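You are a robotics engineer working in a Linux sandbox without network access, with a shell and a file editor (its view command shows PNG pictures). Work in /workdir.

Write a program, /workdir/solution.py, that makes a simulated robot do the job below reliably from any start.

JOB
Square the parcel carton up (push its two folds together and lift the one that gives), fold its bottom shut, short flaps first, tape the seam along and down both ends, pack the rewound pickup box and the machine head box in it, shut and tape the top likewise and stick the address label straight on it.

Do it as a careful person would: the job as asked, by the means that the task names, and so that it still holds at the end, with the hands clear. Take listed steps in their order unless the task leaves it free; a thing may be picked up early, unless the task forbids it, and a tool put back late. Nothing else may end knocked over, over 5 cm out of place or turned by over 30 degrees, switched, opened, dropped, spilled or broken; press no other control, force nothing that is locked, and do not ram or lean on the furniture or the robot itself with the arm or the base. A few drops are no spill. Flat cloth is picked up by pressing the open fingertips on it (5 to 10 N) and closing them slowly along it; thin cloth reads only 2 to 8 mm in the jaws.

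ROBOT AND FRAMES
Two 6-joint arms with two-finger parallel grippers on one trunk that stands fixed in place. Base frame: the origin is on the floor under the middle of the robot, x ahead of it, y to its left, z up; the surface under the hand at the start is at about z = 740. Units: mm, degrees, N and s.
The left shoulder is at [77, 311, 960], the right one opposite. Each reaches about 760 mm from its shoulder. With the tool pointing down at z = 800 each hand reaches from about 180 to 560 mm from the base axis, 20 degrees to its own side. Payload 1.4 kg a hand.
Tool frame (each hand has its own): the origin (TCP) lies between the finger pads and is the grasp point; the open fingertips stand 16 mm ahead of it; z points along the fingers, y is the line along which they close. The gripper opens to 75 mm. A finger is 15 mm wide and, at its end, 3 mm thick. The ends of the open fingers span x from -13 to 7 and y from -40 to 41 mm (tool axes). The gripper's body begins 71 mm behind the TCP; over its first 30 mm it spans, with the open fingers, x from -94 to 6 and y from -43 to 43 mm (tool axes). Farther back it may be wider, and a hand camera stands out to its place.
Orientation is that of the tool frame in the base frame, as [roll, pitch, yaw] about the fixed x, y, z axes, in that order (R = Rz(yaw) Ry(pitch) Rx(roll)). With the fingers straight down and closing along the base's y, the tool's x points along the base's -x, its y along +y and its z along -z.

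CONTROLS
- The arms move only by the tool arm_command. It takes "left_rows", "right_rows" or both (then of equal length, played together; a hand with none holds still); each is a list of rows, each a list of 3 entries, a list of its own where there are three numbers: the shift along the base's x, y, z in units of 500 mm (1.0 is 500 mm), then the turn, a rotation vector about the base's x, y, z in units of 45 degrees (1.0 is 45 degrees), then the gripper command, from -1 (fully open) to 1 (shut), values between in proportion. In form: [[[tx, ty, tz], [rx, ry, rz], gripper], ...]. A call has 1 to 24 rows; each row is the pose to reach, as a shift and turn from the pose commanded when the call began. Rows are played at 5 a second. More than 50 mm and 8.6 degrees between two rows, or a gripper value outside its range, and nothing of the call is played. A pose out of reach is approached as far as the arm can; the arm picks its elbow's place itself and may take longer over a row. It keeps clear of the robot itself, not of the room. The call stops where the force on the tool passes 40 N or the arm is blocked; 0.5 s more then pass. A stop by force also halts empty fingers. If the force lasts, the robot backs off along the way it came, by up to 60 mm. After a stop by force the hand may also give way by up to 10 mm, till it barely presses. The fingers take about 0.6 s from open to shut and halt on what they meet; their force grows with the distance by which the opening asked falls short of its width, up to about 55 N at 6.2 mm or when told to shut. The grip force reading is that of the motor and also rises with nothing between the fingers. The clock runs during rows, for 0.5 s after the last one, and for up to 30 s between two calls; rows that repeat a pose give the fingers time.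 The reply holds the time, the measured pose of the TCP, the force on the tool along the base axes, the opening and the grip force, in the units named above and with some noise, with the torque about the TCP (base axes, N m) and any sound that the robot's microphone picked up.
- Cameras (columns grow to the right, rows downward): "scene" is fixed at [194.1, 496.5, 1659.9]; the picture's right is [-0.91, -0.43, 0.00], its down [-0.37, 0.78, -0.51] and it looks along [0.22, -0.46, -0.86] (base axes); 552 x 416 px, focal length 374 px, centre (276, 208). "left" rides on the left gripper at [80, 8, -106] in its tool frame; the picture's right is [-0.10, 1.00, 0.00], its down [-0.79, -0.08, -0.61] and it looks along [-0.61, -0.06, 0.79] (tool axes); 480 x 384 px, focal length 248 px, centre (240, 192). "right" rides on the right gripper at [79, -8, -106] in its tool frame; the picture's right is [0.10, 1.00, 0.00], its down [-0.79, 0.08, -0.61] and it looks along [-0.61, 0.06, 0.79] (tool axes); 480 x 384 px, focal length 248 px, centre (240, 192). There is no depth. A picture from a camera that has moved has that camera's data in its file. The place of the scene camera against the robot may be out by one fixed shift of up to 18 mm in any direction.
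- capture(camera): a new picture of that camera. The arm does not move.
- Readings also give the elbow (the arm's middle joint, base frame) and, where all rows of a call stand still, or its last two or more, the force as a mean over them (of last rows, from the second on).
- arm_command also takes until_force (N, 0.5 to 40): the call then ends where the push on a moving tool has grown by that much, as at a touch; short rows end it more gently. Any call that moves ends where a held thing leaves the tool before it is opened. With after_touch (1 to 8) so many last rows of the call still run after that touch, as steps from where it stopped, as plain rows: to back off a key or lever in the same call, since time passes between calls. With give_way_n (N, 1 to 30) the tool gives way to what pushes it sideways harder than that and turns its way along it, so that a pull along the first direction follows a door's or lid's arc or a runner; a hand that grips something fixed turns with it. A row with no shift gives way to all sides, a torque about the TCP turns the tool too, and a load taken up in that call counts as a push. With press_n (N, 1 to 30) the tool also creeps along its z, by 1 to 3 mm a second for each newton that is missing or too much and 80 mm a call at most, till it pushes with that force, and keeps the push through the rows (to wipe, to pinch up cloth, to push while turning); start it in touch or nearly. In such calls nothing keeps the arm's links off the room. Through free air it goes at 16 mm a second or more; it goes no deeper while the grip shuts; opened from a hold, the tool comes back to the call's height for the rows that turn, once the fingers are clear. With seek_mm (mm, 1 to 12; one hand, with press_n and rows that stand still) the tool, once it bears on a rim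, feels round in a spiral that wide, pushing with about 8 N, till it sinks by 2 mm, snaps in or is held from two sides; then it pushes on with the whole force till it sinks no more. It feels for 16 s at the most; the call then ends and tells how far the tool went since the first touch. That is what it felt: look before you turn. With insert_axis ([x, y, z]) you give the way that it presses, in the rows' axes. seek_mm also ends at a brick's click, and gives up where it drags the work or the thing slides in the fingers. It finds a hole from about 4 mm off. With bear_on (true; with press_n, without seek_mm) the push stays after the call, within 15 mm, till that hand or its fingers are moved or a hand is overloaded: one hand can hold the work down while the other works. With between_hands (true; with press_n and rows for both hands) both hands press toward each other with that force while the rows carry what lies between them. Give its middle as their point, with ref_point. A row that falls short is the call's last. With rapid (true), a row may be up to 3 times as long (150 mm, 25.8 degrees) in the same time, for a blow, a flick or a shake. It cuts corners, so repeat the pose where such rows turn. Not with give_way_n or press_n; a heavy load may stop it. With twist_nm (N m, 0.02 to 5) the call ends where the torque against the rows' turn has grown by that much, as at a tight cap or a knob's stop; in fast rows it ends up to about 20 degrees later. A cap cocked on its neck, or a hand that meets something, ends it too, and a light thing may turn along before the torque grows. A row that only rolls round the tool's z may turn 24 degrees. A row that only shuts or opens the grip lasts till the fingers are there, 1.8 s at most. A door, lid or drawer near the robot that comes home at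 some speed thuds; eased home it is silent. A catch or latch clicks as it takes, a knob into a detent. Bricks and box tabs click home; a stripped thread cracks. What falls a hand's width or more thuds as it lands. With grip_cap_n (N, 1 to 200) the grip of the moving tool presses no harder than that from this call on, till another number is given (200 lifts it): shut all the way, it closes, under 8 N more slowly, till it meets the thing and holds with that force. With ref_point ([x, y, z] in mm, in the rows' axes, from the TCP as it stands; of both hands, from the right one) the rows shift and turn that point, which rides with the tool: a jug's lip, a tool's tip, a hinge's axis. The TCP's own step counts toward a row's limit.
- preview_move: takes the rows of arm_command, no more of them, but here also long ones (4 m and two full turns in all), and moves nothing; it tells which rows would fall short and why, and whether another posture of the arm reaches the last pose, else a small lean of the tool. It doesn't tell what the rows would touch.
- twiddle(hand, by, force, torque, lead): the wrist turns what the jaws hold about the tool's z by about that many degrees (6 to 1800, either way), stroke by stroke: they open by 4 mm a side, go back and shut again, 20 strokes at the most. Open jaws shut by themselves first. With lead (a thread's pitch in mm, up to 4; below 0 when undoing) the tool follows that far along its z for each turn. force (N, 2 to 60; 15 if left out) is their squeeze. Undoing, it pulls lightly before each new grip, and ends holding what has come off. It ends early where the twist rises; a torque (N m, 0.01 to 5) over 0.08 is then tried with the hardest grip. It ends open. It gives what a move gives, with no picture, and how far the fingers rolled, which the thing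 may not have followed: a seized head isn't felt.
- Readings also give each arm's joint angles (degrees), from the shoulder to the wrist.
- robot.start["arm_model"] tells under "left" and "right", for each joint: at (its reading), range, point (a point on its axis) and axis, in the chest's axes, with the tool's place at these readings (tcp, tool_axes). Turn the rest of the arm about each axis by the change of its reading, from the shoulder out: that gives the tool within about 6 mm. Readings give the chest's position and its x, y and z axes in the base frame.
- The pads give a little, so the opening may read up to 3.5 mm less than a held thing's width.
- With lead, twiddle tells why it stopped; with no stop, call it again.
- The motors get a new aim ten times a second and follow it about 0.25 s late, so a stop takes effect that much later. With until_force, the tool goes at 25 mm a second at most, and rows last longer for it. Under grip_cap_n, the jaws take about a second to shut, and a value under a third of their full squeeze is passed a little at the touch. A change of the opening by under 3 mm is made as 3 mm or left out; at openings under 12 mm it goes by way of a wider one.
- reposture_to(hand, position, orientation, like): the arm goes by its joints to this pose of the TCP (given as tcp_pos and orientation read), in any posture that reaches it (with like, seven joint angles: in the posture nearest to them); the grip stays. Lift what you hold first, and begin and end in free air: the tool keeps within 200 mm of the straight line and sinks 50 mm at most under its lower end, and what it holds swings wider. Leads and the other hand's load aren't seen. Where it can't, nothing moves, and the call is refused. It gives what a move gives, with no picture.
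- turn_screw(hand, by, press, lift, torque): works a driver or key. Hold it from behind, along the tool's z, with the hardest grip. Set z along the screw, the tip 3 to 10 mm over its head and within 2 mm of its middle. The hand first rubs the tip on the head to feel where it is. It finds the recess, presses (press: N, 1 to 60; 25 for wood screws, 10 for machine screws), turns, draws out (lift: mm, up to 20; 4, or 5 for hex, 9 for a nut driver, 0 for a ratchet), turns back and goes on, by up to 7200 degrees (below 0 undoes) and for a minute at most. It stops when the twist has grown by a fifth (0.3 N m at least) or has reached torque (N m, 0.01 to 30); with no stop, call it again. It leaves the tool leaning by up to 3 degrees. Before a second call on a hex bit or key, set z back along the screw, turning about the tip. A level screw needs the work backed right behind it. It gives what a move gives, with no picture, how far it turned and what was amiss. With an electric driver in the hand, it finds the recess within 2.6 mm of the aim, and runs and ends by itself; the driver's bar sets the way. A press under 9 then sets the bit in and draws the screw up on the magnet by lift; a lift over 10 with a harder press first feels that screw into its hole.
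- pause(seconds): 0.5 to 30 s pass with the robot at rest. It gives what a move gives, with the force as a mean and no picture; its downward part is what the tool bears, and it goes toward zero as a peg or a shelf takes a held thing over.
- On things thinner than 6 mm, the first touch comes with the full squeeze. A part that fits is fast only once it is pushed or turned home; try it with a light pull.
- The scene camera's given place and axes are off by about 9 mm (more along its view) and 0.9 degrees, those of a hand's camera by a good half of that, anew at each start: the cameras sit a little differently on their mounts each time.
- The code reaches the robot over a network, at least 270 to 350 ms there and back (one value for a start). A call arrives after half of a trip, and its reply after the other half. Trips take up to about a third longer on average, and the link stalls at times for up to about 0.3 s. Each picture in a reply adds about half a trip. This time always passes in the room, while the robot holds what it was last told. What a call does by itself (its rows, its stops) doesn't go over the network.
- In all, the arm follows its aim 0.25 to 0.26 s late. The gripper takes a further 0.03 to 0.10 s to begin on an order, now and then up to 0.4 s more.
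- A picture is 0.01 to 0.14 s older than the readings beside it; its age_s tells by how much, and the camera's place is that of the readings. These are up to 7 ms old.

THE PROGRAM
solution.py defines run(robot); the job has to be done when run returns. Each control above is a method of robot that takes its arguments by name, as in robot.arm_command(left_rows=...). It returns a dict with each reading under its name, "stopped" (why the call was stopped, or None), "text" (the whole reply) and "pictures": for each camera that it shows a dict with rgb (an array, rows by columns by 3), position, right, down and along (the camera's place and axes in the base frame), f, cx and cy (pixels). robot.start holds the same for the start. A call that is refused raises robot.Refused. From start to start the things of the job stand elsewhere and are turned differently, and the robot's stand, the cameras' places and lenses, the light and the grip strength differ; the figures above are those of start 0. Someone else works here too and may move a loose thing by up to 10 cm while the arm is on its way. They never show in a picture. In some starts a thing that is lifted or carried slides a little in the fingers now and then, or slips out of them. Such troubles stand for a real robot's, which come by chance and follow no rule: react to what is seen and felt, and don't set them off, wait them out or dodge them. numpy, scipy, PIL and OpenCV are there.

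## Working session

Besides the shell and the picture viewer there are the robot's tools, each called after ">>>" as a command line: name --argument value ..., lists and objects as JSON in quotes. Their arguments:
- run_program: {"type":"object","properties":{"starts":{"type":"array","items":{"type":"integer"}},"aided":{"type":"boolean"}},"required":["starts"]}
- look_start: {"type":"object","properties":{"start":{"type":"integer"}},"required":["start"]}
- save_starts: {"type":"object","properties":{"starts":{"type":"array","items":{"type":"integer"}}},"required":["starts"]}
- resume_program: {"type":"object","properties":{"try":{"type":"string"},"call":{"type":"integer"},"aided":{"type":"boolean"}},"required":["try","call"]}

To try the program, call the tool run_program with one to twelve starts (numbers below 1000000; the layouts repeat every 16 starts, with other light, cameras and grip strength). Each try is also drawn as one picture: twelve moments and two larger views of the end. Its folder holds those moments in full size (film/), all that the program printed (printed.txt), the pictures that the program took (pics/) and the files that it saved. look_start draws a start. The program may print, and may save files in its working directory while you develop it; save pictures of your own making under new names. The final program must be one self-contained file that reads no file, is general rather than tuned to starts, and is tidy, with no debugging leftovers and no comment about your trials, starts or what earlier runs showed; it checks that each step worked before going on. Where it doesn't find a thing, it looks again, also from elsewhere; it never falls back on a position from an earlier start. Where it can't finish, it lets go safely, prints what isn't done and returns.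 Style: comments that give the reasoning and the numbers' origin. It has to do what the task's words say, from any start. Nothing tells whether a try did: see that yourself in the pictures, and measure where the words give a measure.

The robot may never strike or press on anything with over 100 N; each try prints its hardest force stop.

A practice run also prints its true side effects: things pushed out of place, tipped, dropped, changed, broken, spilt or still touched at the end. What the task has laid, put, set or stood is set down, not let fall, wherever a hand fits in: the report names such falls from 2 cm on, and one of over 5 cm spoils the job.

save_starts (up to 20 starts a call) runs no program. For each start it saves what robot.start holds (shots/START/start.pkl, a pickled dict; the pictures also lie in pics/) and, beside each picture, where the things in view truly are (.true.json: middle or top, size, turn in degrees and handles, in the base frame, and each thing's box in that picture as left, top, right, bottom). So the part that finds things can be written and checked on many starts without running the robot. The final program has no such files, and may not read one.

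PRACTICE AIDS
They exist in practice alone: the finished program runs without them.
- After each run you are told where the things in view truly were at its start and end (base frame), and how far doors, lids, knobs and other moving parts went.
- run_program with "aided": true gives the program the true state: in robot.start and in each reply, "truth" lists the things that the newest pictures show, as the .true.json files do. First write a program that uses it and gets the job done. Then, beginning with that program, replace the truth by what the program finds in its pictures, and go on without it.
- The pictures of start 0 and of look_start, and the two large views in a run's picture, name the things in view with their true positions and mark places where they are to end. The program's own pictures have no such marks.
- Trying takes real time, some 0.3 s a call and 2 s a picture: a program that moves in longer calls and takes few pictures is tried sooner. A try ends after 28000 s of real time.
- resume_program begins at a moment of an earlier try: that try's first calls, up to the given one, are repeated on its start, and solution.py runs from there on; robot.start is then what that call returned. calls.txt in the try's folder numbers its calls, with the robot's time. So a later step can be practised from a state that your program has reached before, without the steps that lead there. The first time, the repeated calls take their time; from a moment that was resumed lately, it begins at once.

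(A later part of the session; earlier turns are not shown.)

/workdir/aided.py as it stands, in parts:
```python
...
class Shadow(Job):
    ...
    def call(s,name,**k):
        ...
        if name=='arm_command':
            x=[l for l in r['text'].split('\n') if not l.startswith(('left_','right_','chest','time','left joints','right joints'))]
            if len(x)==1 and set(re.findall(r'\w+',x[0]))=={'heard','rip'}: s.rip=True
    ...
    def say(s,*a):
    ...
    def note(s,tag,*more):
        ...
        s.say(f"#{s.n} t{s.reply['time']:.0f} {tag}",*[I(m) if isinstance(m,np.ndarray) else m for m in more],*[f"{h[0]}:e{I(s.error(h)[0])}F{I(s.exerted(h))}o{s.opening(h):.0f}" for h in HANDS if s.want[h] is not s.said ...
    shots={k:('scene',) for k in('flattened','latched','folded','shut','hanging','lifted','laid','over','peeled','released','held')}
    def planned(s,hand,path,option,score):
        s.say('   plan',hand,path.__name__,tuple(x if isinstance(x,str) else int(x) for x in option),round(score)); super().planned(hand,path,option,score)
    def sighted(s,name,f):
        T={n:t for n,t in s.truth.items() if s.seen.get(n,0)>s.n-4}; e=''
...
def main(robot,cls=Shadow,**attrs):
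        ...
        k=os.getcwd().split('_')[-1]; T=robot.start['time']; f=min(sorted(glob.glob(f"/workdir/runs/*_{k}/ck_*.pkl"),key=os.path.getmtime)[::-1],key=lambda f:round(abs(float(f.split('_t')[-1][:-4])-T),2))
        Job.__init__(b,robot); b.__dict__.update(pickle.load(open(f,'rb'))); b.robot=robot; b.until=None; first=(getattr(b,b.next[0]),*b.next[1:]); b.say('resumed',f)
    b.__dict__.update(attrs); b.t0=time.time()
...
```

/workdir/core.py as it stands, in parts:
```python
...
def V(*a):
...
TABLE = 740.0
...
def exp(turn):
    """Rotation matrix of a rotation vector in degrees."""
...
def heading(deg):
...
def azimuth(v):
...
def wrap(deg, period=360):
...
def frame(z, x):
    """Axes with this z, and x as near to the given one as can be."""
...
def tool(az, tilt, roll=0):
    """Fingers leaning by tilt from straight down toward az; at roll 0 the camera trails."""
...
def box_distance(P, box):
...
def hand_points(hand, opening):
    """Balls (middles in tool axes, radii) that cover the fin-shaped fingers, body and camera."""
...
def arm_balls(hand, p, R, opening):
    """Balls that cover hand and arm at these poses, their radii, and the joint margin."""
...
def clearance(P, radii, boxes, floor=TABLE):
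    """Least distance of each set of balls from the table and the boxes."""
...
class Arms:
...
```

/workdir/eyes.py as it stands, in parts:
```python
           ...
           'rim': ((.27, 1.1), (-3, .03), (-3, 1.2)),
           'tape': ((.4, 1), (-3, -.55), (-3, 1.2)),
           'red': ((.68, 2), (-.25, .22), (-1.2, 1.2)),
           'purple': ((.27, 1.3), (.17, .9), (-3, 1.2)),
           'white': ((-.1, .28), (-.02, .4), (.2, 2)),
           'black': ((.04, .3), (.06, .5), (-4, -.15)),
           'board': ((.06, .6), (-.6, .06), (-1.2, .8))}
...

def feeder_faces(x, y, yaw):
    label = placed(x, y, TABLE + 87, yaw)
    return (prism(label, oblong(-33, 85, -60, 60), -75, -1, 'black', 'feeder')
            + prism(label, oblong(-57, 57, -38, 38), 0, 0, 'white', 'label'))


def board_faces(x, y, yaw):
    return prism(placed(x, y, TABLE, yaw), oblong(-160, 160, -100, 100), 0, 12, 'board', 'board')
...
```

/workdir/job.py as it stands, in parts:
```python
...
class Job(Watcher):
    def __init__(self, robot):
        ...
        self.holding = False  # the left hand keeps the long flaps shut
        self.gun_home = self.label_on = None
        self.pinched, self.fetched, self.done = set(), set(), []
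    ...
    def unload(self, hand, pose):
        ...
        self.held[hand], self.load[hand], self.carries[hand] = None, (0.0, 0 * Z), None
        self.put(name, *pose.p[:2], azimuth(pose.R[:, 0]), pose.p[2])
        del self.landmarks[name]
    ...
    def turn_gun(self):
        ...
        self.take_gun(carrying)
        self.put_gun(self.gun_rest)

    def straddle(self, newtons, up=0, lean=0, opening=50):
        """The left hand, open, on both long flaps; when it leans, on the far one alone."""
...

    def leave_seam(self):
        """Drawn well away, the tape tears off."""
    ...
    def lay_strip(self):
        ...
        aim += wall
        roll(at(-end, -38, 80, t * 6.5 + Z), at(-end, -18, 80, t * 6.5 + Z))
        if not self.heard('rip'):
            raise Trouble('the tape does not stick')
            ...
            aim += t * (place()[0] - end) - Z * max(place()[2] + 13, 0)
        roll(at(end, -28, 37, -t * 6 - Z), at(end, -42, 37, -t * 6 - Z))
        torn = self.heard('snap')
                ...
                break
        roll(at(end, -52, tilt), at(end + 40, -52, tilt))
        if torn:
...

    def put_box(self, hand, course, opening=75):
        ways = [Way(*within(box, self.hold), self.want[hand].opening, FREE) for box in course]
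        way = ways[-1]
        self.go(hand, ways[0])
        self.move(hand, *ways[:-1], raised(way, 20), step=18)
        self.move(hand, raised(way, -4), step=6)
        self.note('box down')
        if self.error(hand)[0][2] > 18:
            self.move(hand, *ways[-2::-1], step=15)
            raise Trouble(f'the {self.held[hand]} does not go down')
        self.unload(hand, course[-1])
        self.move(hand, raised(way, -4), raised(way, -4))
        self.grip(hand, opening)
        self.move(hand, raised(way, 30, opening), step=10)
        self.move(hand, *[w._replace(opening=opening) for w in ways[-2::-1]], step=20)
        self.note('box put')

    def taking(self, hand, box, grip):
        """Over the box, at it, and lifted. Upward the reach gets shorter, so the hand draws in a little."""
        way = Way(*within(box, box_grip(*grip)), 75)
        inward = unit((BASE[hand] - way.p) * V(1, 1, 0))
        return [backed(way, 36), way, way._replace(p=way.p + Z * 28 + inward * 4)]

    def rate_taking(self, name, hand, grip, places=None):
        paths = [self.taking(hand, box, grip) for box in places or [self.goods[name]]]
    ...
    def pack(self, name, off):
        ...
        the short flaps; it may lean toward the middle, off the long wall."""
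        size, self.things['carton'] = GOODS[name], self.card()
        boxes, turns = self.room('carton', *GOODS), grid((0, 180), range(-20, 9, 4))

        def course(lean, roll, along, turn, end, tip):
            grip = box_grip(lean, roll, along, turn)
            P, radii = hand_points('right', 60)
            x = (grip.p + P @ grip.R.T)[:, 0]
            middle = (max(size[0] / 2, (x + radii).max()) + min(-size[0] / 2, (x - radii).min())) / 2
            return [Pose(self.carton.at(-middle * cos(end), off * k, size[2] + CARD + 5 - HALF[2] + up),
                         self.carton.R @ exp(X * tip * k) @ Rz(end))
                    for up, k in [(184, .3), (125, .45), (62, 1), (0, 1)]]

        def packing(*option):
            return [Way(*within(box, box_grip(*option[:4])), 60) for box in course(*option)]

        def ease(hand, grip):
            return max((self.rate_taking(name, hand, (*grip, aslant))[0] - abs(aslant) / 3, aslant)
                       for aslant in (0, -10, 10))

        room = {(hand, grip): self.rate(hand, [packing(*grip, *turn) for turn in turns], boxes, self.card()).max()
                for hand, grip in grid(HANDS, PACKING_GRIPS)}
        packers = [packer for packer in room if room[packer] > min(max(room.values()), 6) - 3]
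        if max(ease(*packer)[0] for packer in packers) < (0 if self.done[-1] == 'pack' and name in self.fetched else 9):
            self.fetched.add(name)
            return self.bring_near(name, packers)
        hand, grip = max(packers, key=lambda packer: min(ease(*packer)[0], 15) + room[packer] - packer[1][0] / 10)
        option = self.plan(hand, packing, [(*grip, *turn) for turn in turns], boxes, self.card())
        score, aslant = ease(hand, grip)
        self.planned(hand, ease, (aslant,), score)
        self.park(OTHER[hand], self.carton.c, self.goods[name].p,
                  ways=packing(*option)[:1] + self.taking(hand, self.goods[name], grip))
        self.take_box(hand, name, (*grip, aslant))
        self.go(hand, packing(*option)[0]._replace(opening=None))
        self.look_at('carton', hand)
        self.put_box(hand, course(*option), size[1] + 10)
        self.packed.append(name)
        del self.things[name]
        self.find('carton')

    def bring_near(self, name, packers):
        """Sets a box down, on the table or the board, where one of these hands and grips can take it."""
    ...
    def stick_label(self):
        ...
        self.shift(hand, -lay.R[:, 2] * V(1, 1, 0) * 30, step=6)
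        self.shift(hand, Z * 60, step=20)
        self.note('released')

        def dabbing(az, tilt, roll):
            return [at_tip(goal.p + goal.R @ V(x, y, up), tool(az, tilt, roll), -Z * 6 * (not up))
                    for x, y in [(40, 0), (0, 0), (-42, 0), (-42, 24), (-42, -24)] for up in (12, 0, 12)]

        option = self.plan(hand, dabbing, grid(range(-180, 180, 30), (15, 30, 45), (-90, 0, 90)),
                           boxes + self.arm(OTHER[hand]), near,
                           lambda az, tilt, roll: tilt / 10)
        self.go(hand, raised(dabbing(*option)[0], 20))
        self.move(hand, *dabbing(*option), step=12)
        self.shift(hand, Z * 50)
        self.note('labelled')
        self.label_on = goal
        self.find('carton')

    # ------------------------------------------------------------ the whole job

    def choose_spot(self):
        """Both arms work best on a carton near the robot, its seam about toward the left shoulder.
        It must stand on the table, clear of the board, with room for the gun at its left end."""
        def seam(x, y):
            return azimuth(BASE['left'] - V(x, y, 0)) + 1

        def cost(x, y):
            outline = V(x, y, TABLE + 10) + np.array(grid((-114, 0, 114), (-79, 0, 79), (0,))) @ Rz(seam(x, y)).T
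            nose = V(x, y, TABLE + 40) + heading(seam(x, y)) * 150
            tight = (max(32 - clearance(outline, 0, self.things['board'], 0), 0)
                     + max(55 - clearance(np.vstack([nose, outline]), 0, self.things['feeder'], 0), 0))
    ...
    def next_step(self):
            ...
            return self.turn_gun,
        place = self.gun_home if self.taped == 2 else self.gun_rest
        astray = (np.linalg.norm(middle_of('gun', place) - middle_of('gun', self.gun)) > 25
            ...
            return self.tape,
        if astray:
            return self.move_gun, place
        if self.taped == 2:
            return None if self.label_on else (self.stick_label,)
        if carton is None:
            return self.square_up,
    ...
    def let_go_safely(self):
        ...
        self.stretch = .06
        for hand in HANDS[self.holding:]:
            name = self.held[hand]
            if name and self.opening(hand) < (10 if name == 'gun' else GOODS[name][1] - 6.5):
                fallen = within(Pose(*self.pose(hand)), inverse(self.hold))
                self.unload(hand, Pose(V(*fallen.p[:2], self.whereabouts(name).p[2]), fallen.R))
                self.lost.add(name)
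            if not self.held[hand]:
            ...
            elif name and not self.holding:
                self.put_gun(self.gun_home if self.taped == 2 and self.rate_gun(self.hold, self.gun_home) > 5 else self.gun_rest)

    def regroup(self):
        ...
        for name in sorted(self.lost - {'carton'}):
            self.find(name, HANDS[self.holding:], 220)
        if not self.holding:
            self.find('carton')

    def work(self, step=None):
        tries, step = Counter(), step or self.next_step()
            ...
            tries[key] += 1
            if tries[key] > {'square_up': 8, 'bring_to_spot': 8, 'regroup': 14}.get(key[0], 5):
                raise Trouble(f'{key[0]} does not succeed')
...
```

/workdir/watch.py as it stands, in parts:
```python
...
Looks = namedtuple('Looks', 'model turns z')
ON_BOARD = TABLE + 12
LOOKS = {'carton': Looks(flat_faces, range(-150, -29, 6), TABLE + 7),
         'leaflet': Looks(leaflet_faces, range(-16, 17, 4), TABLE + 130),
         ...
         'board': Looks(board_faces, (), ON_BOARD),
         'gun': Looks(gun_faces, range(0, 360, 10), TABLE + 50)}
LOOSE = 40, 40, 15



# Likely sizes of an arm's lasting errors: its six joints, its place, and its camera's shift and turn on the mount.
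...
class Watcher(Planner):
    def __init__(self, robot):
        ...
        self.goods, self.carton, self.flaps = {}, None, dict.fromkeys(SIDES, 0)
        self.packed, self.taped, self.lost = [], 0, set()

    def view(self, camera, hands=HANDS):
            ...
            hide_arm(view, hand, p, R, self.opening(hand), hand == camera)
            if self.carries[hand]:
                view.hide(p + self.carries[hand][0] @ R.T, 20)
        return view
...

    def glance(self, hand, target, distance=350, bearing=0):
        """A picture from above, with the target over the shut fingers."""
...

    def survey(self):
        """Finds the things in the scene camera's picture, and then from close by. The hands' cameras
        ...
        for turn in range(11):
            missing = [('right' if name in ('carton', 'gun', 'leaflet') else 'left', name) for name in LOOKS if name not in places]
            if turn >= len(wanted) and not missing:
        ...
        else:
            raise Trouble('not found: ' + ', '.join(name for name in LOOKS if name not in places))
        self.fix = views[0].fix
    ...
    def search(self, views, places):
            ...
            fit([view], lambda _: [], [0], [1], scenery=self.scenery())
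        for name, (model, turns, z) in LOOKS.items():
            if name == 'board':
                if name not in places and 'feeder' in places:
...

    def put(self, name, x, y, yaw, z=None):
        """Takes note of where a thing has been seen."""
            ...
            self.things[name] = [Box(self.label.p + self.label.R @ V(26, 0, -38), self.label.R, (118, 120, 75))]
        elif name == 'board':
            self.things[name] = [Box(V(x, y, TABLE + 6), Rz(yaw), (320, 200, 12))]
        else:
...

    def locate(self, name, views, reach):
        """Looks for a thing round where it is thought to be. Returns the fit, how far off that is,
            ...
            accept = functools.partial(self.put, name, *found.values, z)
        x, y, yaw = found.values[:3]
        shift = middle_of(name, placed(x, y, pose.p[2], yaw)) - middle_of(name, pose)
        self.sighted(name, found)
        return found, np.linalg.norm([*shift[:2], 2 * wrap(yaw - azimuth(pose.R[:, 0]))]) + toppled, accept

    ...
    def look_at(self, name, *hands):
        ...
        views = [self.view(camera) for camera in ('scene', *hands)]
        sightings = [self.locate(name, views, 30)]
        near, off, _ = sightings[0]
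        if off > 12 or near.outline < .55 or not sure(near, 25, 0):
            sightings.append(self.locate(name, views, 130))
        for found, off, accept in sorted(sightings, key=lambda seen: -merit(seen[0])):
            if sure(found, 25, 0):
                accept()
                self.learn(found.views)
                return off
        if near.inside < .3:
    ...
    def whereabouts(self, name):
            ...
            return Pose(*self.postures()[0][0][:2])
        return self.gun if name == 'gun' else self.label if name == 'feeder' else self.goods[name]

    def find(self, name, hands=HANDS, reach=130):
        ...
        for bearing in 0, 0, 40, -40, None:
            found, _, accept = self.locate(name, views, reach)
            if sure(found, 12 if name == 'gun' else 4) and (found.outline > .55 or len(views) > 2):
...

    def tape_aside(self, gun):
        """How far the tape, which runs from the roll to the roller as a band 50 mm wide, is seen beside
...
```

View /workdir/v/a.png

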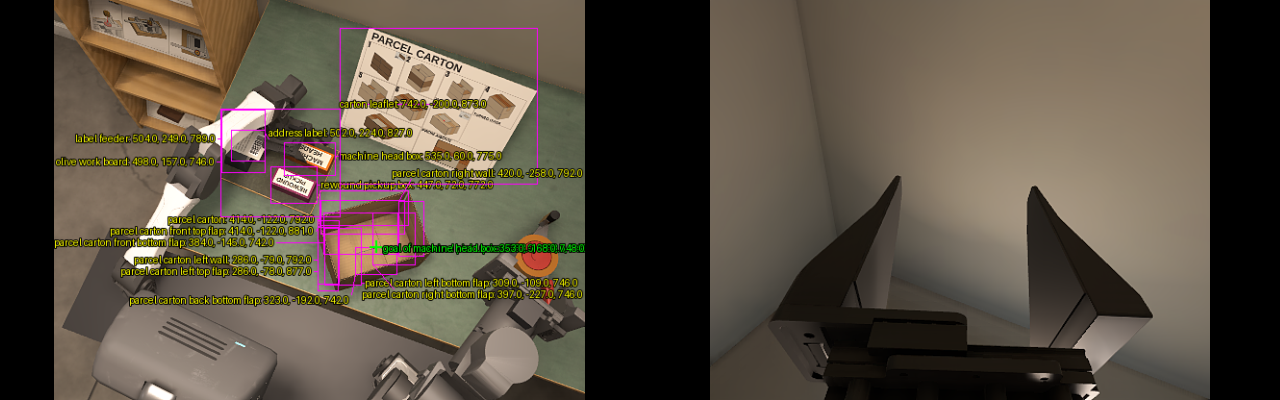

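```bash
cd /workdir; export OMP_NUM_THREADS=1; cat > v27.py <<'E'
from vs import *
L=[('092_start96',364),('092_start101',360),('092_start101',402),('092_start104',470),('092_start105',374),('092_start111',396)]
sheet([pickle.load(open(f'runs/{r}/rec/{n:04d}.pkl','rb'))['pic']['rgb'] for r,n in L],3,s=.8)
E
python v27.py
```

```text
(no output)
```

View /workdir/v/a.png

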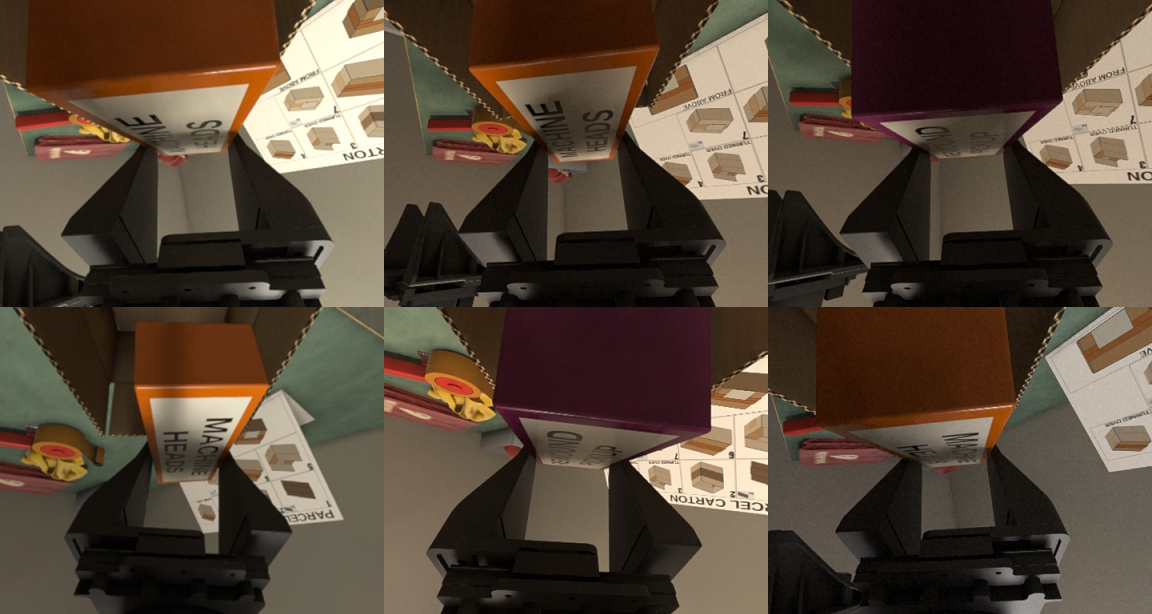

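```bash
cd /workdir; export OMP_NUM_THREADS=1; for f in core things eyes plan watch job aided; do cp $f.py old/${f}17a.py; done; grep -n "options\b" core.py | head; grep -n "until_force\|grip_cap\|rapid" job.py watch.py plan.py; grep -n "box_faces" *.py | grep -v "^v[0-9]"; sed -n 286,346p job.py
```

```text
350:    def play(self, paths, **options):
368:            reply = self.call('arm_command', **rows, **options)
414:    def move(self, hand, *ways, step=35, turn=7, **options):
415:        return self.play({hand: self.line(hand, ways, step, turn)}, **options)
421:    def shift(self, hand, by, **options):
422:        return self.move(hand, Way(self.want[hand].p + by), **options)
424:    def grip(self, hand, opening, **options):
426:        return self.play({hand: [way] * 3}, **options)
eyes.py:85:def box_faces(name, z, x, y, yaw):
vs.py:55:        if n in T: t=T[n]; M[n]=(functools.partial(box_faces,n,t['foot_top_z'][1]),V(*t['centre'][:2],t['yaw']))
watch.py:12:         **{name: Looks(functools.partial(box_faces, name, ON_BOARD + size[2]), range(0, 180, 10), ON_BOARD + size[2])
watch.py:216:            model, self.goods[name] = functools.partial(box_faces, name, z or top), placed(x, y, z or top, yaw)
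watch.py:292:                model, z = functools.partial(box_faces, name, pose.p[2]), pose.p[2]
        for _ in range(2):
            easy = [stand(*option) for option in options if option[3] < 40]
            away = self.carton.at(0, -HALF[1] + 12, HALF[2] + FLAP), -self.carton.R[:, 2] * 45
            if (self.rate('right', easy, self.room('carton'), touched).max() > 9 or self.carton.c[0] > 430
                    or self.push_plan(*away, rated=True) < 3):
                break
            self.push(*away)
            self.carton = self.carton._replace(c=self.carton.c - self.carton.R[:, 2] * 45)
            self.find('carton')
            touched = [[self.carton.flap_box('far', 0)]] * 2 + [[]] * 6
        option = self.plan('right', stand, options, self.room('carton'), touched, cost)
        self.go('right', stand(*option)[0])
        self.confirm('carton', 'right')
        if not self.carton:
            return
        before, level, first = stand(*option)[:3]
        self.move('right', before, level, first._replace(opening=75), step=12)
        self.pinch('right')
        self.note('pinched')
        self.load['right'] = 2.0, V(0, 0, 0)
        self.move('right', *standing_up(*option, tilts=range(5, 71, 5)), step=15)
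        self.note('hanging')
        self.load['right'] = 0.0, V(0, 0, 0)
        self.move('right', *standing_up(*option, tilts=(74, 78, 82)), step=8)
        # Where the hanging edge has landed isn't known: go on forward and down till the hand sinks no more.
        lowest = standing_up(*option)[-1].p[2]
        for _ in range(14):
            height, way = self.pose('right')[0][2], self.want['right']
            p = way.p + forward * 13
            p[2] = max(p[2] - 12, height - 15)
            self.move('right', Way(p), step=6)
            self.note('landing')
            if height - self.pose('right')[0][2] < 3 and height < lowest + 28:
                break
        self.move('right', Way(self.pose('right')[0] - forward * 10))
        # Folding the short flaps will turn it back by some degrees.
        goal = self.on_spot()._replace(R=Rz(self.seam + 3)).pinch('far', option[4], *option[:3])
        self.drag(goal._replace(p=goal.p - forward * 15))
        self.pinched = {'far'}
        self.find('carton')

    def pinch(self, hand):
        """Shuts the jaws on a flap; the pads give, so its 3.5 mm read as about 2."""
        self.grip(hand, 0)
        if not .9 < self.opening(hand) < 9:
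            raise Trouble(f'the {hand} hand has missed the flap')

    def on_spot(self):
        return self.carton._replace(c=self.spot + Z * self.carton.foot, R=Rz(self.seam))

    def drag(self, goal):
        """Slides the carton by the pinched flap, lifted a little so that it can't tip, and lets go."""
        here = self.want['right']
        goal = Way(V(*goal.p[:2], here.p[2]), goal.R, 0, FREE)
        lift = wrench(Z * 1.5 + unit(goal.p - here.p) * .7)
        self.move('right', *[raised(way, 6)._replace(push=lift) for way in (here, goal)], goal, goal, step=10, turn=3)
        self.note('dragged')
        self.grip('right', 50)
        self.move('right', raised(self.want['right'], 25), backed(raised(self.want['right'], 25), 25), step=20)
        self.carton = self.on_spot()
        self.things['carton'] = [self.carton.block()]
```

```bash
cd /workdir; export OMP_NUM_THREADS=1; cat > ed.py <<'E'
def sub(f,a,b,n=1):
    s=open(f).read(); assert s.count(a)>=1, (f,a[:70]); assert n==0 or s.count(a)==n,(f,s.count(a),a[:70]); open(f,'w').write(s.replace(a,b))
def between(f,a,b,new):
    s=open(f).read(); i=s.index(a); j=s.index(b,i+1) if b else len(s); open(f,'w').write(s[:i]+new+s[j:])
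E
python - <<'E'
from ed import *
# core
sub('core.py','def play(self, paths, **options):','def play(self, paths):')
sub('core.py',"""            reply = self.call('arm_command', **rows, **options)
""","""            try:
                reply = self.call('arm_command', **rows)
            except self.robot.Refused as refusal:
                reply = {**self.call('pause', seconds=.5), 'stopped': str(refusal)}
""")
sub('core.py',"""    def move(self, hand, *ways, step=35, turn=7, **options):
        return self.play({hand: self.line(hand, ways, step, turn)}, **options)""","""    def move(self, hand, *ways, step=35, turn=7):
        return self.play({hand: self.line(hand, ways, step, turn)})""")
sub('core.py',"""    def shift(self, hand, by, **options):
        return self.move(hand, Way(self.want[hand].p + by), **options)""","""    def shift(self, hand, by, step=35):
        return self.move(hand, Way(self.want[hand].p + by), step=step)""")
sub('core.py',"""    def grip(self, hand, opening, **options):
        way = self.want[hand]._replace(opening=opening)
        return self.play({hand: [way] * 3}, **options)""","""    def grip(self, hand, opening):
        return self.play({hand: [Way(opening=opening)] * 3})""")
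sub('plan.py',"""    def play(self, paths, **options):
        stopped = super().play(paths, **options)""","""    def play(self, paths):
        stopped = super().play(paths)""")
# eyes
sub('eyes.py',"""           'tape': ((.4, 1), (-3, -.55), (-3, 1.2)),
""","")
sub('eyes.py',"""           'black': (""","""           'paper': ((.05, .3), (-.02, .4), (-1.2, 2)),
           'black': (""")
between('eyes.py','def box_faces(','def feeder_faces',"""def box_faces(name, top, tag='white'):
    (length, width, height), colour = GOODS[name], 'purple' if 'pickup' in name else 'rim'
    outline = oblong(-1, 1, -1, 1) * (length, width) / 2
    return (prism(top, outline, -height, 0, colour, name)
            + prism(top, outline - np.sign(outline) * 5, .3, .3, tag, name + ' tag'))


def lying_box_faces(name, z, x, y, yaw):
    return box_faces(name, placed(x, y, z, yaw))


def label_faces(z, x, y, yaw):
    return prism(placed(x, y, z, yaw), oblong(-57, 57, -38, 38), 0, 0, 'white', 'label')


""")
between('eyes.py','def feeder_faces(','def board_faces',"""def feeder_faces(x, y, yaw):
    return (prism(placed(x, y, TABLE + 87, yaw), oblong(-33, 85, -60, 60), -75, -1, 'black', 'feeder')
            + label_faces(TABLE + 87, x, y, yaw))


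""")
sub('vs.py','functools.partial(box_faces,n','functools.partial(lying_box_faces,n')
sub('watch.py','functools.partial(box_faces, name, ON_BOARD','functools.partial(lying_box_faces, name, ON_BOARD')
sub('watch.py','functools.partial(box_faces, name, z or top)','functools.partial(lying_box_faces, name, z or top)')
sub('watch.py',"            if self.carries[hand]:\n","            if self.carries[hand] and hand != camera:\n")
sub('watch.py',"""    def tape_aside(self, gun):""","""    def grip_on_box(self, hand, name, hold):
        \"\"\"Where the hand is on the box that it carries, which may have slid or turned between the pads.\"\"\"
        def slid(x, z, pitch):
            return Pose(hold.p + V(x, 0, z), exp(Y * pitch) @ hold.R)

        def model(*values):
            return box_faces(name, within(Pose(*self.pose(hand)), inverse(slid(*values))), 'paper')

        view = self.view(hand, [hand])
        starts = sorted(grid((-8, 0, 8), range(-6, 19, 6), range(-24, 25, 8)), key=lambda values: -view.judge(model(*values))[3])
        found = max((fit([copy.copy(view)], model, start, (6, 6, 8), 0 * Z, reaches=(11, 7, 5, 4, 3, 2, 2))
                     for start in [0 * Z, *starts[:2]]), key=merit)
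        self.sighted('hold', found)
        return slid(*found.values) if sure(found, 5) else hold

    def tape_aside(self, gun):""")
E
cat > v28.py <<'E'
from vs import *
from job import *
import time
class F(Job):
    def __init__(s,d): s.__dict__.update(d['state']); s.d=d
    def call(s,name,camera): return {'pictures':{camera:s.d['pic']}}
    def pose(s,h): return s.d['pose'][h]
    def reading(s,h): return s.d['reading'][h]
    def opening(s,h): return s.d['opening'][h]
    def sighted(s,n,f): s.f=f
if __name__=='__main__':
  ims=[]
  for e in get(run=lambda r:r>=91,cam=lambda c:c!='scene',step=lambda s:s.startswith('pack')):
    d=load(e); st=d['state']; h=d['cam']; name=st['held'][h]
    if name not in GOODS: continue
    s=F(d); t=time.time(); hold=s.grip_on_box(h,name,s.hold); f=s.f
    box=within(Pose(*s.pose(h)),inverse(s.hold)); T=truth(d).get(name); tr=''
    if T: tr=np.round((np.array(T['centre'])-box_of(name,box).c)@box.R),T.get('tilt')
    print(e['k'],e['n'],h[0],name[:3],np.round(f.values),Q(f),sure(f,5),tr,'%.1f'%(time.time()-t))
E
python v28.py
```

```text
100 364 l mac [ 0.  2. -0.] o0.40 i0.96 s0.79 e5 True (array([ 0., -0., -5.]), 6) 0.2
100 391 r rew [-6. -4. -0.] o0.29 i0.79 s0.86 e4 False (array([15., -2.,  1.]), 11) 0.2
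101 360 l mac [ 3.  3. -0.] o0.53 i0.89 s0.73 e2 True (array([-5.,  6., -8.]), 1) 0.2
101 402 l rew [1. 1. 0.] o0.80 i0.85 s0.75 e3 True (array([-3.,  5., -5.]), 2) 0.2
101 436 l rew [2. 2. 0.] o0.85 i0.88 s0.74 e2 True (array([-4.,  3., -6.]), 2) 0.2
101 493 l rew [2. 2. 0.] o0.84 i0.86 s0.79 e3 True (array([-3.,  3., -5.]), 2) 0.2
101 529 l rew [1. 1. 0.] o0.82 i0.86 s0.78 e3 True (array([-3.,  3., -5.]), 2) 0.2
102 327 l mac [-1.  1. -1.] o0.48 i0.97 s0.81 e3 True (array([-4., -0., -5.]), 7) 0.2
102 358 l mac [-0.  1. -1.] o0.45 i0.97 s0.80 e3 True (array([-5., -1., -5.]), 7) 0.2
102 389 l mac [-3.  2. -0.] o0.46 i0.97 s0.84 e3 True (array([-3., -2., -5.]), 6) 0.2
102 420 l mac [-0.  3. -1.] o0.52 i0.97 s0.79 e3 True (array([-5.,  1., -7.]), 6) 0.2
104 470 r mac [-1.  0.  0.] o0.31 i0.94 s0.91 e3 False (array([-8., -7.,  2.]), 2) 0.2
104 545 r rew [-1.  0.  1.] o0.88 i0.94 s0.89 e3 True (array([-7., -5., -1.]), 2) 0.2
105 331 r mac [-0.  2. -0.] o0.27 i0.92 s0.76 e3 False (array([0., 2., 1.]), 5) 0.2
105 374 r rew [2. 2. 0.] o0.84 i0.97 s0.77 e3 True (array([-1.,  0., -1.]), 1) 0.2
105 411 r rew [-0.  3.  3.] o0.13 i0.92 s0.77 e4 False (array([-1.,  1., -1.]), 10) 0.2
105 448 r rew [ 3. -2.  1.] o0.26 i0.89 s0.78 e3 False (array([-2.,  1., -1.]), 10) 0.2
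106 378 l mac [ 1.  3. -1.] o0.52 i0.91 s0.67 e2 True (array([-7., -2., -8.]), 7) 0.2
106 421 l rew [-1.  3.  0.] o0.82 i0.91 s0.78 e3 True (array([-6., -1., -8.]), 2) 0.2
108 615 r mac [-2.  3.  0.] o0.50 i0.96 s0.92 e2 True (array([ 3.,  6., -4.]), 6) 0.2
108 641 r rew [-3.  3.  1.] o0.90 i0.93 s0.90 e2 True (array([ 4.,  6., -3.]), 2) 0.2
109 366 r mac [ 2.  1. -1.] o0.44 i0.91 s0.90 e3 True (array([-2.,  3., -1.]), 12) 0.2
109 411 r rew [1. 1. 0.] o0.51 i0.90 s0.91 e3 True (array([-1.,  5., -0.]), 5) 0.2
111 396 l mac [-1.  1.  0.] o0.62 i0.98 s0.84 e3 True (array([-3.,  4., -5.]), 5) 0.2
96 364 l mac [-1.  3.  0.] o0.62 i0.97 s0.61 e3 True (array([ 4., -5., -7.]), 7) 0.2
96 395 l mac [ 1.  2. -0.] o0.67 i0.97 s0.59 e2 True (array([ 1., -5., -6.]), 7) 0.2
96 426 l mac [-1.  2.  0.] o0.64 i0.97 s0.62 e2 True (array([ 4., -5., -7.]), 7) 0.2
96 457 l mac [ 1.  4. -0.] o0.74 i0.96 s0.56 e2 True (array([ 1., -4., -8.]), 7) 0.2
97 397 r mac [-0. -1. -0.] o0.70 i0.98 s0.87 e2 True (array([-9.,  3.,  3.]), 7) 0.2
97 442 r rew [1. 3. 0.] o0.85 i0.95 s0.84 e3 True (array([ 7., -3., -2.]), 2) 0.2
```

```bash
cd /workdir; export OMP_NUM_THREADS=1; python - <<'E'
from ed import *
between('watch.py',"        def slid(x, z, pitch):","    def tape_aside",'''        def slid(*values):
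            return Pose(hold.p + values[:3], exp(values[3:]) @ hold.R)

        def model(*values):
            return box_faces(name, within(Pose(*self.pose(hand)), inverse(slid(*values))), 'paper')

        view, usual = self.view(hand, [hand]), np.zeros(6)
        starts = sorted(grid((-8, 0, 8), (0,), range(-6, 19, 6), (0,), range(-24, 25, 8), (0,)),
                        key=lambda values: -view.judge(model(*values))[3])
        found = max((fit([copy.copy(view)], model, start, (6, 2, 6, 5, 8, 3), usual, reaches=(11, 11, 7, 5, 4, 3, 2, 2))
                     for start in [usual, *starts[:2]]), key=merit)
        self.sighted('hold', found)
        return slid(*found.values) if sure(found, 6) else hold

''')
E
sed -i 's/print(e\[.k.\],e\[.n.\]/print(e["k"],e["n"],round(s.opening(h))/' v28.py; python v28.py | cut -c1-100 | awk 'NR%2==0 || /False/'
```

```text
100 391 55 r rew [-13.   1.  -2.  -9.   1.  -1.] o0.97 i0.96 s0.85 e3 True (array([15., -2.,  1.]), 
101 402 52 l rew [ 1. -0.  1.  0.  0.  0.] o0.80 i0.85 s0.74 e2 True (array([-3.,  5., -5.]), 2) 0.2
101 493 52 l rew [2. 0. 2. 0. 0. 1.] o0.82 i0.86 s0.80 e2 True (array([-3.,  3., -5.]), 2) 0.2
102 327 50 l mac [-1. -0.  1. -0. -1.  1.] o0.47 i0.97 s0.80 e2 True (array([-4., -0., -5.]), 7) 0.2
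102 389 50 l mac [-3.  0.  2.  0. -0. -0.] o0.46 i0.97 s0.85 e2 True (array([-3., -2., -5.]), 6) 0.2
104 470 52 r mac [-1. -0. -0.  6. -0. -1.] o0.45 i0.96 s0.91 e3 True (array([-8., -7.,  2.]), 2) 0.2
105 331 53 r mac [-2.  0.  0. -9.  0. -0.] o0.62 i0.96 s0.73 e2 True (array([0., 2., 1.]), 5) 0.2
105 411 55 r rew [  2.   0.   2. -11.   0.   0.] o0.82 i0.97 s0.76 e2 True (array([-1.,  1., -1.]), 
106 378 50 l mac [ 1. -0.  3. -0. -1. -0.] o0.53 i0.91 s0.67 e2 True (array([-7., -2., -8.]), 7) 0.2
108 615 50 r mac [-3. -0.  3. -0.  0.  0.] o0.50 i0.96 s0.92 e2 True (array([ 3.,  6., -4.]), 6) 0.2
109 366 51 r mac [ 1.  1.  1. -6. -1.  1.] o0.56 i0.93 s0.91 e2 True (array([-2.,  3., -1.]), 12) 0.
111 396 50 l mac [-1.  0.  1.  1.  0. -0.] o0.63 i0.98 s0.84 e2 True (array([-3.,  4., -5.]), 5) 0.2
96 395 50 l mac [ 1.  0.  2.  0. -0.  0.] o0.67 i0.97 s0.58 e2 True (array([ 1., -5., -6.]), 7) 0.2
96 457 50 l mac [ 1.  0.  4.  0. -0.  1.] o0.71 i0.97 s0.55 e2 True (array([ 1., -4., -8.]), 7) 0.2
97 442 52 r rew [ 1.  0.  2. -1.  0.  0.] o0.83 i0.95 s0.84 e2 True (array([ 7., -3., -2.]), 2) 0.2
```

```bash
cd /workdir; export OMP_NUM_THREADS=1; python - <<'E'
from ed import *
W='watch.py'
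sub(W,"""         'gun': Looks(gun_faces, range(0, 360, 10), TABLE + 50)}
LOOSE = 40, 40, 15


""","""         'gun': Looks(gun_faces, range(0, 360, 10), TABLE + 50),
         'label': Looks(functools.partial(label_faces, ON_PARCEL), range(0, 180, 10), ON_PARCEL)}
AT_START = [name for name in LOOKS if name != 'label']
LOOSE = 40, 40, 15
""")
sub(W,"ON_BOARD = TABLE + 12\n","ON_BOARD, ON_PARCEL = TABLE + 12, TABLE + 2 * ON_BOTTOM\n")
sub(W,"name) for name in LOOKS if name not in places]","name) for name in AT_START if name not in places]")
sub(W,"', '.join(name for name in LOOKS if name not in places))","', '.join(name for _, name in missing))")
sub(W,"""        for name, (model, turns, z) in LOOKS.items():
""","""        for name in AT_START:
            model, turns, z = LOOKS[name]
""")
between(W,"    def glance(","    def survey",'''    def glance(self, hand, target, distance=350, bearing=0, dip=80):
        """A picture that looks down by about this dip, with the target over the shut fingers."""
        side = 1 if hand == 'left' else -1
        place, axes = V(80, 8 * side, -106), frame(V(-.61, -.06 * side, .79), V(-.1 * side, 1, 0)) @ exp(X * 16)
        ahead = azimuth(target - BASE[hand])

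        def viewing(az, slope, far, roll):
            along = heading(ahead + az) * cos(slope) - Z * sin(slope)
            R = frame(along, heading(ahead + az - 90)) @ Rz(roll) @ axes.T
            return [Way(target - along * far - R @ place, R, 0)]

        options = grid({bearing, bearing * .75, bearing * .5}, range(80, 29, -10), (distance, distance - 40), range(0, 360, 15))
        option = self.plan(hand, viewing, options, self.room() + self.arm(OTHER[hand]),
                           cost=lambda az, slope, far, roll: abs(az - bearing) / 8 + abs(dip - slope) / 4 + (distance - far) / 20)
        self.go(hand, viewing(*option)[0])
        self.grip(hand, 0)  # the picture is older than the readings, so the arm must have come to rest
        return self.view(hand)

    def scenery(self, name=None):
        """What is known to be in the pictures besides this thing."""
        faces = [face for other, faces in self.landmarks.items() if other != name for face in faces]
        if name == 'carton' and self.packed and self.taped < 2:
            faces += prism(Pose(self.carton.at(0, 0, -HALF[2]), self.carton.R), oblong(-80, 80, -62, 62), 0, 44, '', 'goods')
        if name == 'label' or name in self.goods and self.in_carton(self.goods[name].p):
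            faces += carton_faces(self.carton, self.flaps.values())
        return faces

    def in_carton(self, point):
        return bool(self.carton) and (abs((point - self.carton.c) @ self.carton.R)[:2] < HALF[:2]).all()

    def resting(self, name, x, y):
        """The height of a box's top at this place: on the board, in the carton or on the table."""
        point = V(x, y, TABLE + 6)
        on_board = box_distance(point, self.things['board'][0]) < 0
        return (ON_BOARD if on_board else TABLE + 2 * CARD * self.in_carton(point)) + GOODS[name][2]

''')
sub(W,"""    def put(self, name, x, y, yaw, z=None):""","""    def put(self, name, x, y, yaw):""")
sub(W,"""            model, self.goods[name] = functools.partial(lying_box_faces, name, z or top), placed(x, y, z or top, yaw)
""","""            top = top if self.fix is None else self.resting(name, x, y)
            model, self.goods[name] = functools.partial(lying_box_faces, name, top), placed(x, y, top, yaw)
""")
sub(W,"""        elif name == 'board':
            self.things""","""        elif name == 'label':
            self.label_on = placed(x, y, top, yaw)
        elif name == 'board':
            self.things""")
sub(W,"self.packed, self.taped, self.lost = [], 0, set()","self.packed, self.taped, self.label_on, self.lost = [], 0, None, set()")
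between(W,"    def locate(","        x, y, yaw = found.values[:3]",'''    def locate(self, name, views, reach, any_posture=False):
        """Looks for a thing round where it is thought to be. Returns the fit, how far off that is,
        and the function that takes it for true."""
        pose = self.whereabouts(name)
        if name == 'carton':
            fits = []
            for carton, flaps in self.postures()[:None if any_posture else 1]:
                if not fits or fits[0][0].outline < .7:
                    fits.append((self.fit_carton(views, reach, carton, flaps), carton))
            found, carton = max(fits, key=lambda pair: merit(pair[0]))
            accept = functools.partial(self.put_carton, carton, *found.values)
        else:
            def box(x, y, yaw):
                return lying_box_faces(name, self.resting(name, x, y), x, y, yaw)

            model, turns, z = LOOKS[name]._replace(model=box, z=pose.p[2]) if name in GOODS else LOOKS[name]
            turns = azimuth(pose.R[:, 0]) + (V(-8, 0, 8) if reach < 50 else np.arange(-1, 1, 2 / len(turns)) * len(turns) * 5)
            found = seek(views, model, grid(turns), z, pose.p, reach, LOOSE, self.scenery(name))
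            accept = functools.partial(self.put, name, *found.values)
''')
sub(W,"azimuth(pose.R[:, 0]))]) + toppled, accept","azimuth(pose.R[:, 0]))]), accept")
between(W,"        sightings = [self.locate(name, views, 30)]","                accept()",'''        sightings = [self.locate(name, views, 30)]
        near, off, _ = sightings[0]
        if near.seen < .15:
            return 0
        if off > 12 or near.outline < .55 or not sure(near, 25, 0):
            sightings.append(self.locate(name, views, 130))
        for found, off, accept in sorted(sightings, key=lambda seen: -merit(seen[0])):
            if sure(found, 25, .15):
''')
sub(W,"return self.gun if name == 'gun' else self.label if name == 'feeder' else self.goods[name]","return {'gun': self.gun, 'feeder': self.label, 'label': self.label_on, **self.goods}[name]")
sub(W,"found, _, accept = self.locate(name, views, reach)","found, _, accept = self.locate(name, views, reach, True)")
sub(W,"""    def grip_on_box(""",'''    def strip_contrast(self, hand):
        """How clearly the tape stands out from the card beside it, at the worst of some places along
        this hand's half of the seam and down to 30 mm on its end. Glare pales it, so any change counts."""
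        carton, end = self.carton, 1 if hand == 'left' else -1
        target, faces = carton.top(end * 80, 0), carton_faces(self.carton, self.flaps.values())
        view = self.glance(hand, target, 270, wrap(azimuth(-end * carton.R[:, 0]) - azimuth(target - BASE[hand])), 40)
        view.align(faces)
        fit([view], lambda _: faces, [0], [1], reaches=(11, 7, 5, 4, 3, 2, 2))
        stations = [(x, 0) for x in (0, 35, 70, 100)] + [(HALF[0] + 2, z) for z in (-12, -21, -30)]
        middle, beside = (np.median(view.read(view.tones, view.project(np.array(
            [[carton.top(end * x, y, z) for y in ys] for x, z in stations]))), 1) for ys in (range(-8, 9, 2), (-58, -50, -42, 42, 50, 58)))
        self.note('strip', 100 * np.linalg.norm((middle - beside)[:, :2], axis=1), 100 * (middle - beside)[:, 1], 100 * (middle - beside)[:, 2])
        return np.linalg.norm(middle - beside, axis=1).min()

    def grip_on_box(''')

J='job.py'
sub(J,"self.gun_home = self.label_on = None","self.gun_home, self.checked, self.relaid = None, 0, 0")
sub(J,"self.put(name, *pose.p[:2], azimuth(pose.R[:, 0]), pose.p[2])","self.put(name, *pose.p[:2], azimuth(pose.R[:, 0]))")
sub(J,"""        roll(at(-end, -38, 80, t * 6.5 + Z), at(-end, -18, 80, t * 6.5 + Z))
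        if not self.heard('rip'):""","""        roll(at(-end, -32, 80, t * 6.5 + Z))
        self.heard('snap')  # half way down a wall the tape may break off and start anew, on the bottom strip's end
        roll(at(-end, -18, 80, t * 6.5 + Z))
        if not self.heard('rip'):""")
between(J,"        roll(at(end, -28, 37","        roll(at(end, -52, tilt), at(end + 40",'''        roll(at(end, -32, 37, -t * 6 - Z))
        torn = self.heard('snap')
        roll(at(end, -44, 37, -t * 6 - Z), at(end, -52, 37, -t * 6), at(end, -52, 37, -t * 6))
        self.heard('snap')
        # Raising the handle brings the blade down on the tape.
        for tilt in 46, 53, 60, 68:
            roll(at(end, -52, tilt, -t * 6))
            if self.heard('snap'):
                break
''')
sub(J,"""    def leave_seam(self):""",'''    def check_strip(self):
        """Where the tape doesn't show, a second strip is laid over the first."""
        self.find('carton')
        if min(self.strip_contrast(hand) for hand in HANDS) < .08 and self.relaid < 3:
            self.relaid, self.taped, self.holding = self.relaid + 1, self.taped - 1, True
            for hand in HANDS:
                self.park(hand, self.carton.c)
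        self.checked = self.taped

    def leave_seam(self):''')
sub(J,"""        self.put_gun(self.gun_rest)
        self.find('carton')
""","""        self.put_gun(self.gun_rest)
""")
sub(J,"""        if astray:
            return self.move_gun, place
        if self.taped == 2:
            return None if self.label_on else (self.stick_label,)
""","""        if self.checked < self.taped:
            return self.check_strip,
        if astray:
            return self.move_gun, place
        if self.taped == 2:
            return (self.stick_label,) if not self.label_on else None if 'press_label' in self.done else (self.press_label,)
""")
sub(J,"place = self.gun_home if self.taped == 2 else self.gun_rest","place = self.gun_home if self.checked == 2 else self.gun_rest")
sub(J,"self.gun_home if self.taped == 2 and self.rate_gun","self.gun_home if self.checked == 2 and self.rate_gun")
between(J,"    def put_box(","    def taking(",'''    def put_box(self, hand, course, opening=75):
        """Lowers the box till it is felt to stand. Friction alone keeps the hand up to 5 mm off its aim."""
        ways = [Way(*within(box, self.hold), self.want[hand].opening, FREE) for box in course]
        way = ways[-1]
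        self.go(hand, ways[0])
        self.move(hand, *ways[:-1], raised(way, 20), step=18)
        for depth in 13, 24, 35:
            self.move(hand, raised(way, -depth), step=6)
            self.note('box down')
            if self.error(hand)[0][2] > 8:
                break
        # It may have slid by 20 mm in the fingers; the other box is 35 mm high.
        height = self.pose(hand)[0][2] - way.p[2]
        if abs(height) > 26:
            self.move(hand, *ways[-2::-1], step=15)
            raise Trouble(f'the {self.held[hand]} does not come to stand')
        self.unload(hand, course[-1])
        self.move(hand, *[raised(way, min(height, 0) - 4)] * 2)
        self.grip(hand, opening)
        self.move(hand, raised(way, 30, opening), step=10)
        self.move(hand, *[w._replace(opening=opening) for w in ways[-2::-1]], step=20)
        self.note('box put')

''')
between(J,"        size, self.things['carton'] = GOODS[name], self.card()","    def bring_near",'''        size, self.things['carton'] = GOODS[name], self.card()
        boxes, turns = self.room('carton', *GOODS), grid((0, 180), range(-20, 9, 4))

        def course(hold, end, tip):
            P, radii = hand_points('right', 60)
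            x = (hold.p + P @ hold.R.T)[:, 0]
            middle = (max(size[0] / 2, (x + radii).max()) + min(-size[0] / 2, (x - radii).min())) / 2
            return [Pose(self.carton.at(-middle * cos(end), off * k, size[2] + CARD + 5 - HALF[2] + up),
                         self.carton.R @ exp(X * tip * k) @ Rz(end))
                    for up, k in [(184, .3), (125, .45), (62, 1), (0, 1)]]

        def packing(hold, *turn):
            return [Way(*within(box, hold), 60) for box in course(hold, *turn)]

        def ease(hand, grip):
            return max((self.rate_taking(name, hand, (*grip, aslant))[0] - abs(aslant) / 3, aslant)
                       for aslant in (0, -10, 10))

        room = {(hand, grip): self.rate(hand, [packing(box_grip(*grip), *turn) for turn in turns], boxes, self.card()).max()
                for hand, grip in grid(HANDS, PACKING_GRIPS)}
        packers = [packer for packer in room if room[packer] > min(max(room.values()), 6) - 3]
        if max(ease(*packer)[0] for packer in packers) < (0 if self.done[-1] == 'pack' and name in self.fetched else 9):
            self.fetched.add(name)
            return self.bring_near(name, packers)
        hand, grip = max(packers, key=lambda packer: min(ease(*packer)[0], 15) + room[packer] - packer[1][0] / 10)
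        hold, end, tip = self.plan(hand, packing, [(box_grip(*grip), *turn) for turn in turns], boxes, self.card())
        score, aslant = ease(hand, grip)
        self.planned(hand, ease, (*grip, aslant), score)
        self.park(OTHER[hand], self.carton.c, self.goods[name].p,
                  ways=packing(hold, end, tip)[:1] + self.taking(hand, self.goods[name], grip))
        self.take_box(hand, name, (*grip, aslant))
        # Over the carton the box will hide it from the hand's camera, and the arm from the other one.
        self.look_at('carton')
        self.things['carton'] = self.card()
        self.go(hand, packing(hold, end, tip)[0]._replace(opening=None))
        self.hold = self.grip_on_box(hand, name, self.hold)
        option = self.plan(hand, packing, [(self.hold, end, tip) for tip in range(-24, 17, 4)], boxes, self.card(),
                           lambda hold, end, tip: abs(tip) / 8)
        self.put_box(hand, course(*option), size[1] + 10)
        self.packed.append(name)
        del self.things[name]
        before = self.carton.c
        self.find('carton')
        if np.linalg.norm(self.carton.c - before) > 45:
            self.packed.remove(name)
            self.lost.add(name)
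            raise Trouble(f'the {name} may have been put beside the carton')

''')
sub(J,"""        self.shift(hand, Z * 60, step=20)
        self.note('released')
""","""        self.label_on = goal
        self.shift(hand, Z * 60, step=20)
        self.note('released')

    def press_label(self):
        \"\"\"Dabs the label down where it is seen to lie.\"\"\"
        try:
            self.find('label')
        except Trouble:
            self.label_on = None
            raise
        label, near = self.label_on, self.things['carton']
        if abs(wrap(azimuth(label.R[:, 0]) - azimuth(self.carton.R[:, 0]), 180)) > 8:
            print('The label is not quite straight.')
""")
between(J,"""
        def dabbing(""","    # ------------------------------------------------------------ the whole job",'''
        def dabbing(az, tilt, roll):
            return [at_tip(label.p + label.R @ V(x, y, up - 1), tool(az, tilt, roll), -Z * 6 * (not up))
                    for x, y in [(0, 0), (42, 24), (42, -24), (-42, -24), (-42, 24)] for up in (12, 0, 12)]

        options = grid(range(-180, 180, 30), (15, 30, 45), (-90, 0, 90))
        hand = max(HANDS, key=lambda hand: self.rate(hand, [dabbing(*option) for option in options], self.room('carton'), near).max())
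        option = self.plan(hand, dabbing, options, self.room('carton') + self.arm(OTHER[hand]), near, lambda az, tilt, roll: tilt / 10)
        self.go(hand, raised(dabbing(*option)[0], 20))
        self.move(hand, *dabbing(*option), step=12)
        self.shift(hand, Z * 50)
        self.note('labelled')
        self.find('carton')

''')
sub(J,"""        for hand in HANDS[self.holding:]:
            self.move(hand, backed(raised(self.want[hand], 25), 25 * (not self.held[hand])), step=15)
""","""        for hand in HANDS[self.holding:]:
            if clearance(*arm_balls(hand, *self.want[hand][:3])[:2], self.room()) < 20:
                self.move(hand, backed(raised(self.want[hand], 25), 25 * (not self.held[hand])), step=15)
""")
sub(J,"""                fallen = within(Pose(*self.pose(hand)), inverse(self.hold))
                self.unload(hand, Pose(V(*fallen.p[:2], self.whereabouts(name).p[2]), fallen.R))
""","""                self.unload(hand, within(Pose(*self.pose(hand)), inverse(self.hold)))
""")
sub(J,"""            self.find(name, HANDS[self.holding:], 220)
""","""            self.find(name, HANDS[self.holding:], 220)
            if name in GOODS and self.in_carton(self.goods[name].p):
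                self.packed.append(name)
                del self.things[name], self.landmarks[name]
""")
sub(J,"{'square_up': 8, 'bring_to_spot': 8, 'regroup': 14}","{'square_up': 8, 'bring_to_spot': 8, 'tape': 7, 'pack': 7, 'stick_label': 3, 'regroup': 20}")
A='aided.py'
sub(A,"'left joints','right joints'))]","'left joints','right joints','stops so far'))]")
sub(A,"tuple(x if isinstance(x,str) else int(x) for x in option)","tuple(x if isinstance(x,str) else int(x) for x in option if not isinstance(x,Pose))")
sub(A,"    def planned(s,hand,path,option,score):\n        s.say(","    def planned(s,hand,path,option,score):\n        if path.__name__!='parking' or score<8: s.say(")
sub(A,"round(score)); super().planned(hand,path,option,score)","round(score))\n        super().planned(hand,path,option,score)")
sub(A,"'released','held')}","'released')}")
E
grep -n "self.scenery(" watch.py job.py | cut -c1-140; grep -n "lost" job.py watch.py | cut -c1-140; python -c "import aided"
```

```text
watch.py:195:            view.align(self.scenery())
watch.py:196:            fit([view], lambda _: [], [0], [1], scenery=self.scenery())
watch.py:204:                found = seek([view], model, grid(turns), z, middle, reach, LOOSE, self.scenery(name))
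watch.py:264:        spread, scenery = (*LOOSE, 12 if limp else 3, *[7 if open_ else 1] * 4), self.scenery('carton')
watch.py:311:            found = seek(views, model, grid(turns), z, pose.p, reach, LOOSE, self.scenery(name))
job.py:682:            self.lost.add(name)
job.py:987:            self.lost.add(name)
job.py:1173:                self.lost.add(name)
job.py:1190:        for name in sorted(self.lost - {'carton'}):
watch.py:74:        self.packed, self.taped, self.label_on, self.lost = [], 0, None, set()
watch.py:339:            self.lost.add(name)
watch.py:365:                self.lost.discard(name)
```

```bash
cd /workdir; export OMP_NUM_THREADS=1; cat > v29.py <<'E'
from v28 import *
for e in get(run=lambda r:r>=91,cam='scene',step=lambda s:s.startswith('stick')):
    d=load(e); st=d['state']
    if not st.get('label_on'): continue
    s=F(d); f,off,_=s.locate('label',[s.view('scene')],130); T=truth(d).get('address label')
    print(e['k'],e['n'],np.round(f.values),round(off),Q(f),sure(f,4),T and (T['centre'],T['yaw']),round(azimuth(s.carton.R[:,0])))
E
python v29.py
```

```text
106 658 [410. -89. -97.] 4 o1.00 i0.98 s1.00 e1 True ([406.0, -84.0, 845.0], 173.0) 85
109 636 [425. -77. -44.] 4 o0.62 i0.99 s1.00 e1 True ([428.0, -79.0, 846.0], -134.0) 134
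```

```bash
cd /workdir; python - <<'E'
from ed import *
sub('aided.py',"b.__dict__.update(pickle.load(open(f,'rb'))); b.robot","ck=pickle.load(open(f,'rb')); ck.setdefault('checked',ck['taped']); b.__dict__.update(ck); b.robot")
E
cat solution.py
```

```text
import os, sys
os.environ['OMP_NUM_THREADS'] = '1'
sys.path.insert(0, '/workdir')
from aided import *
def run(robot): main(robot)
```

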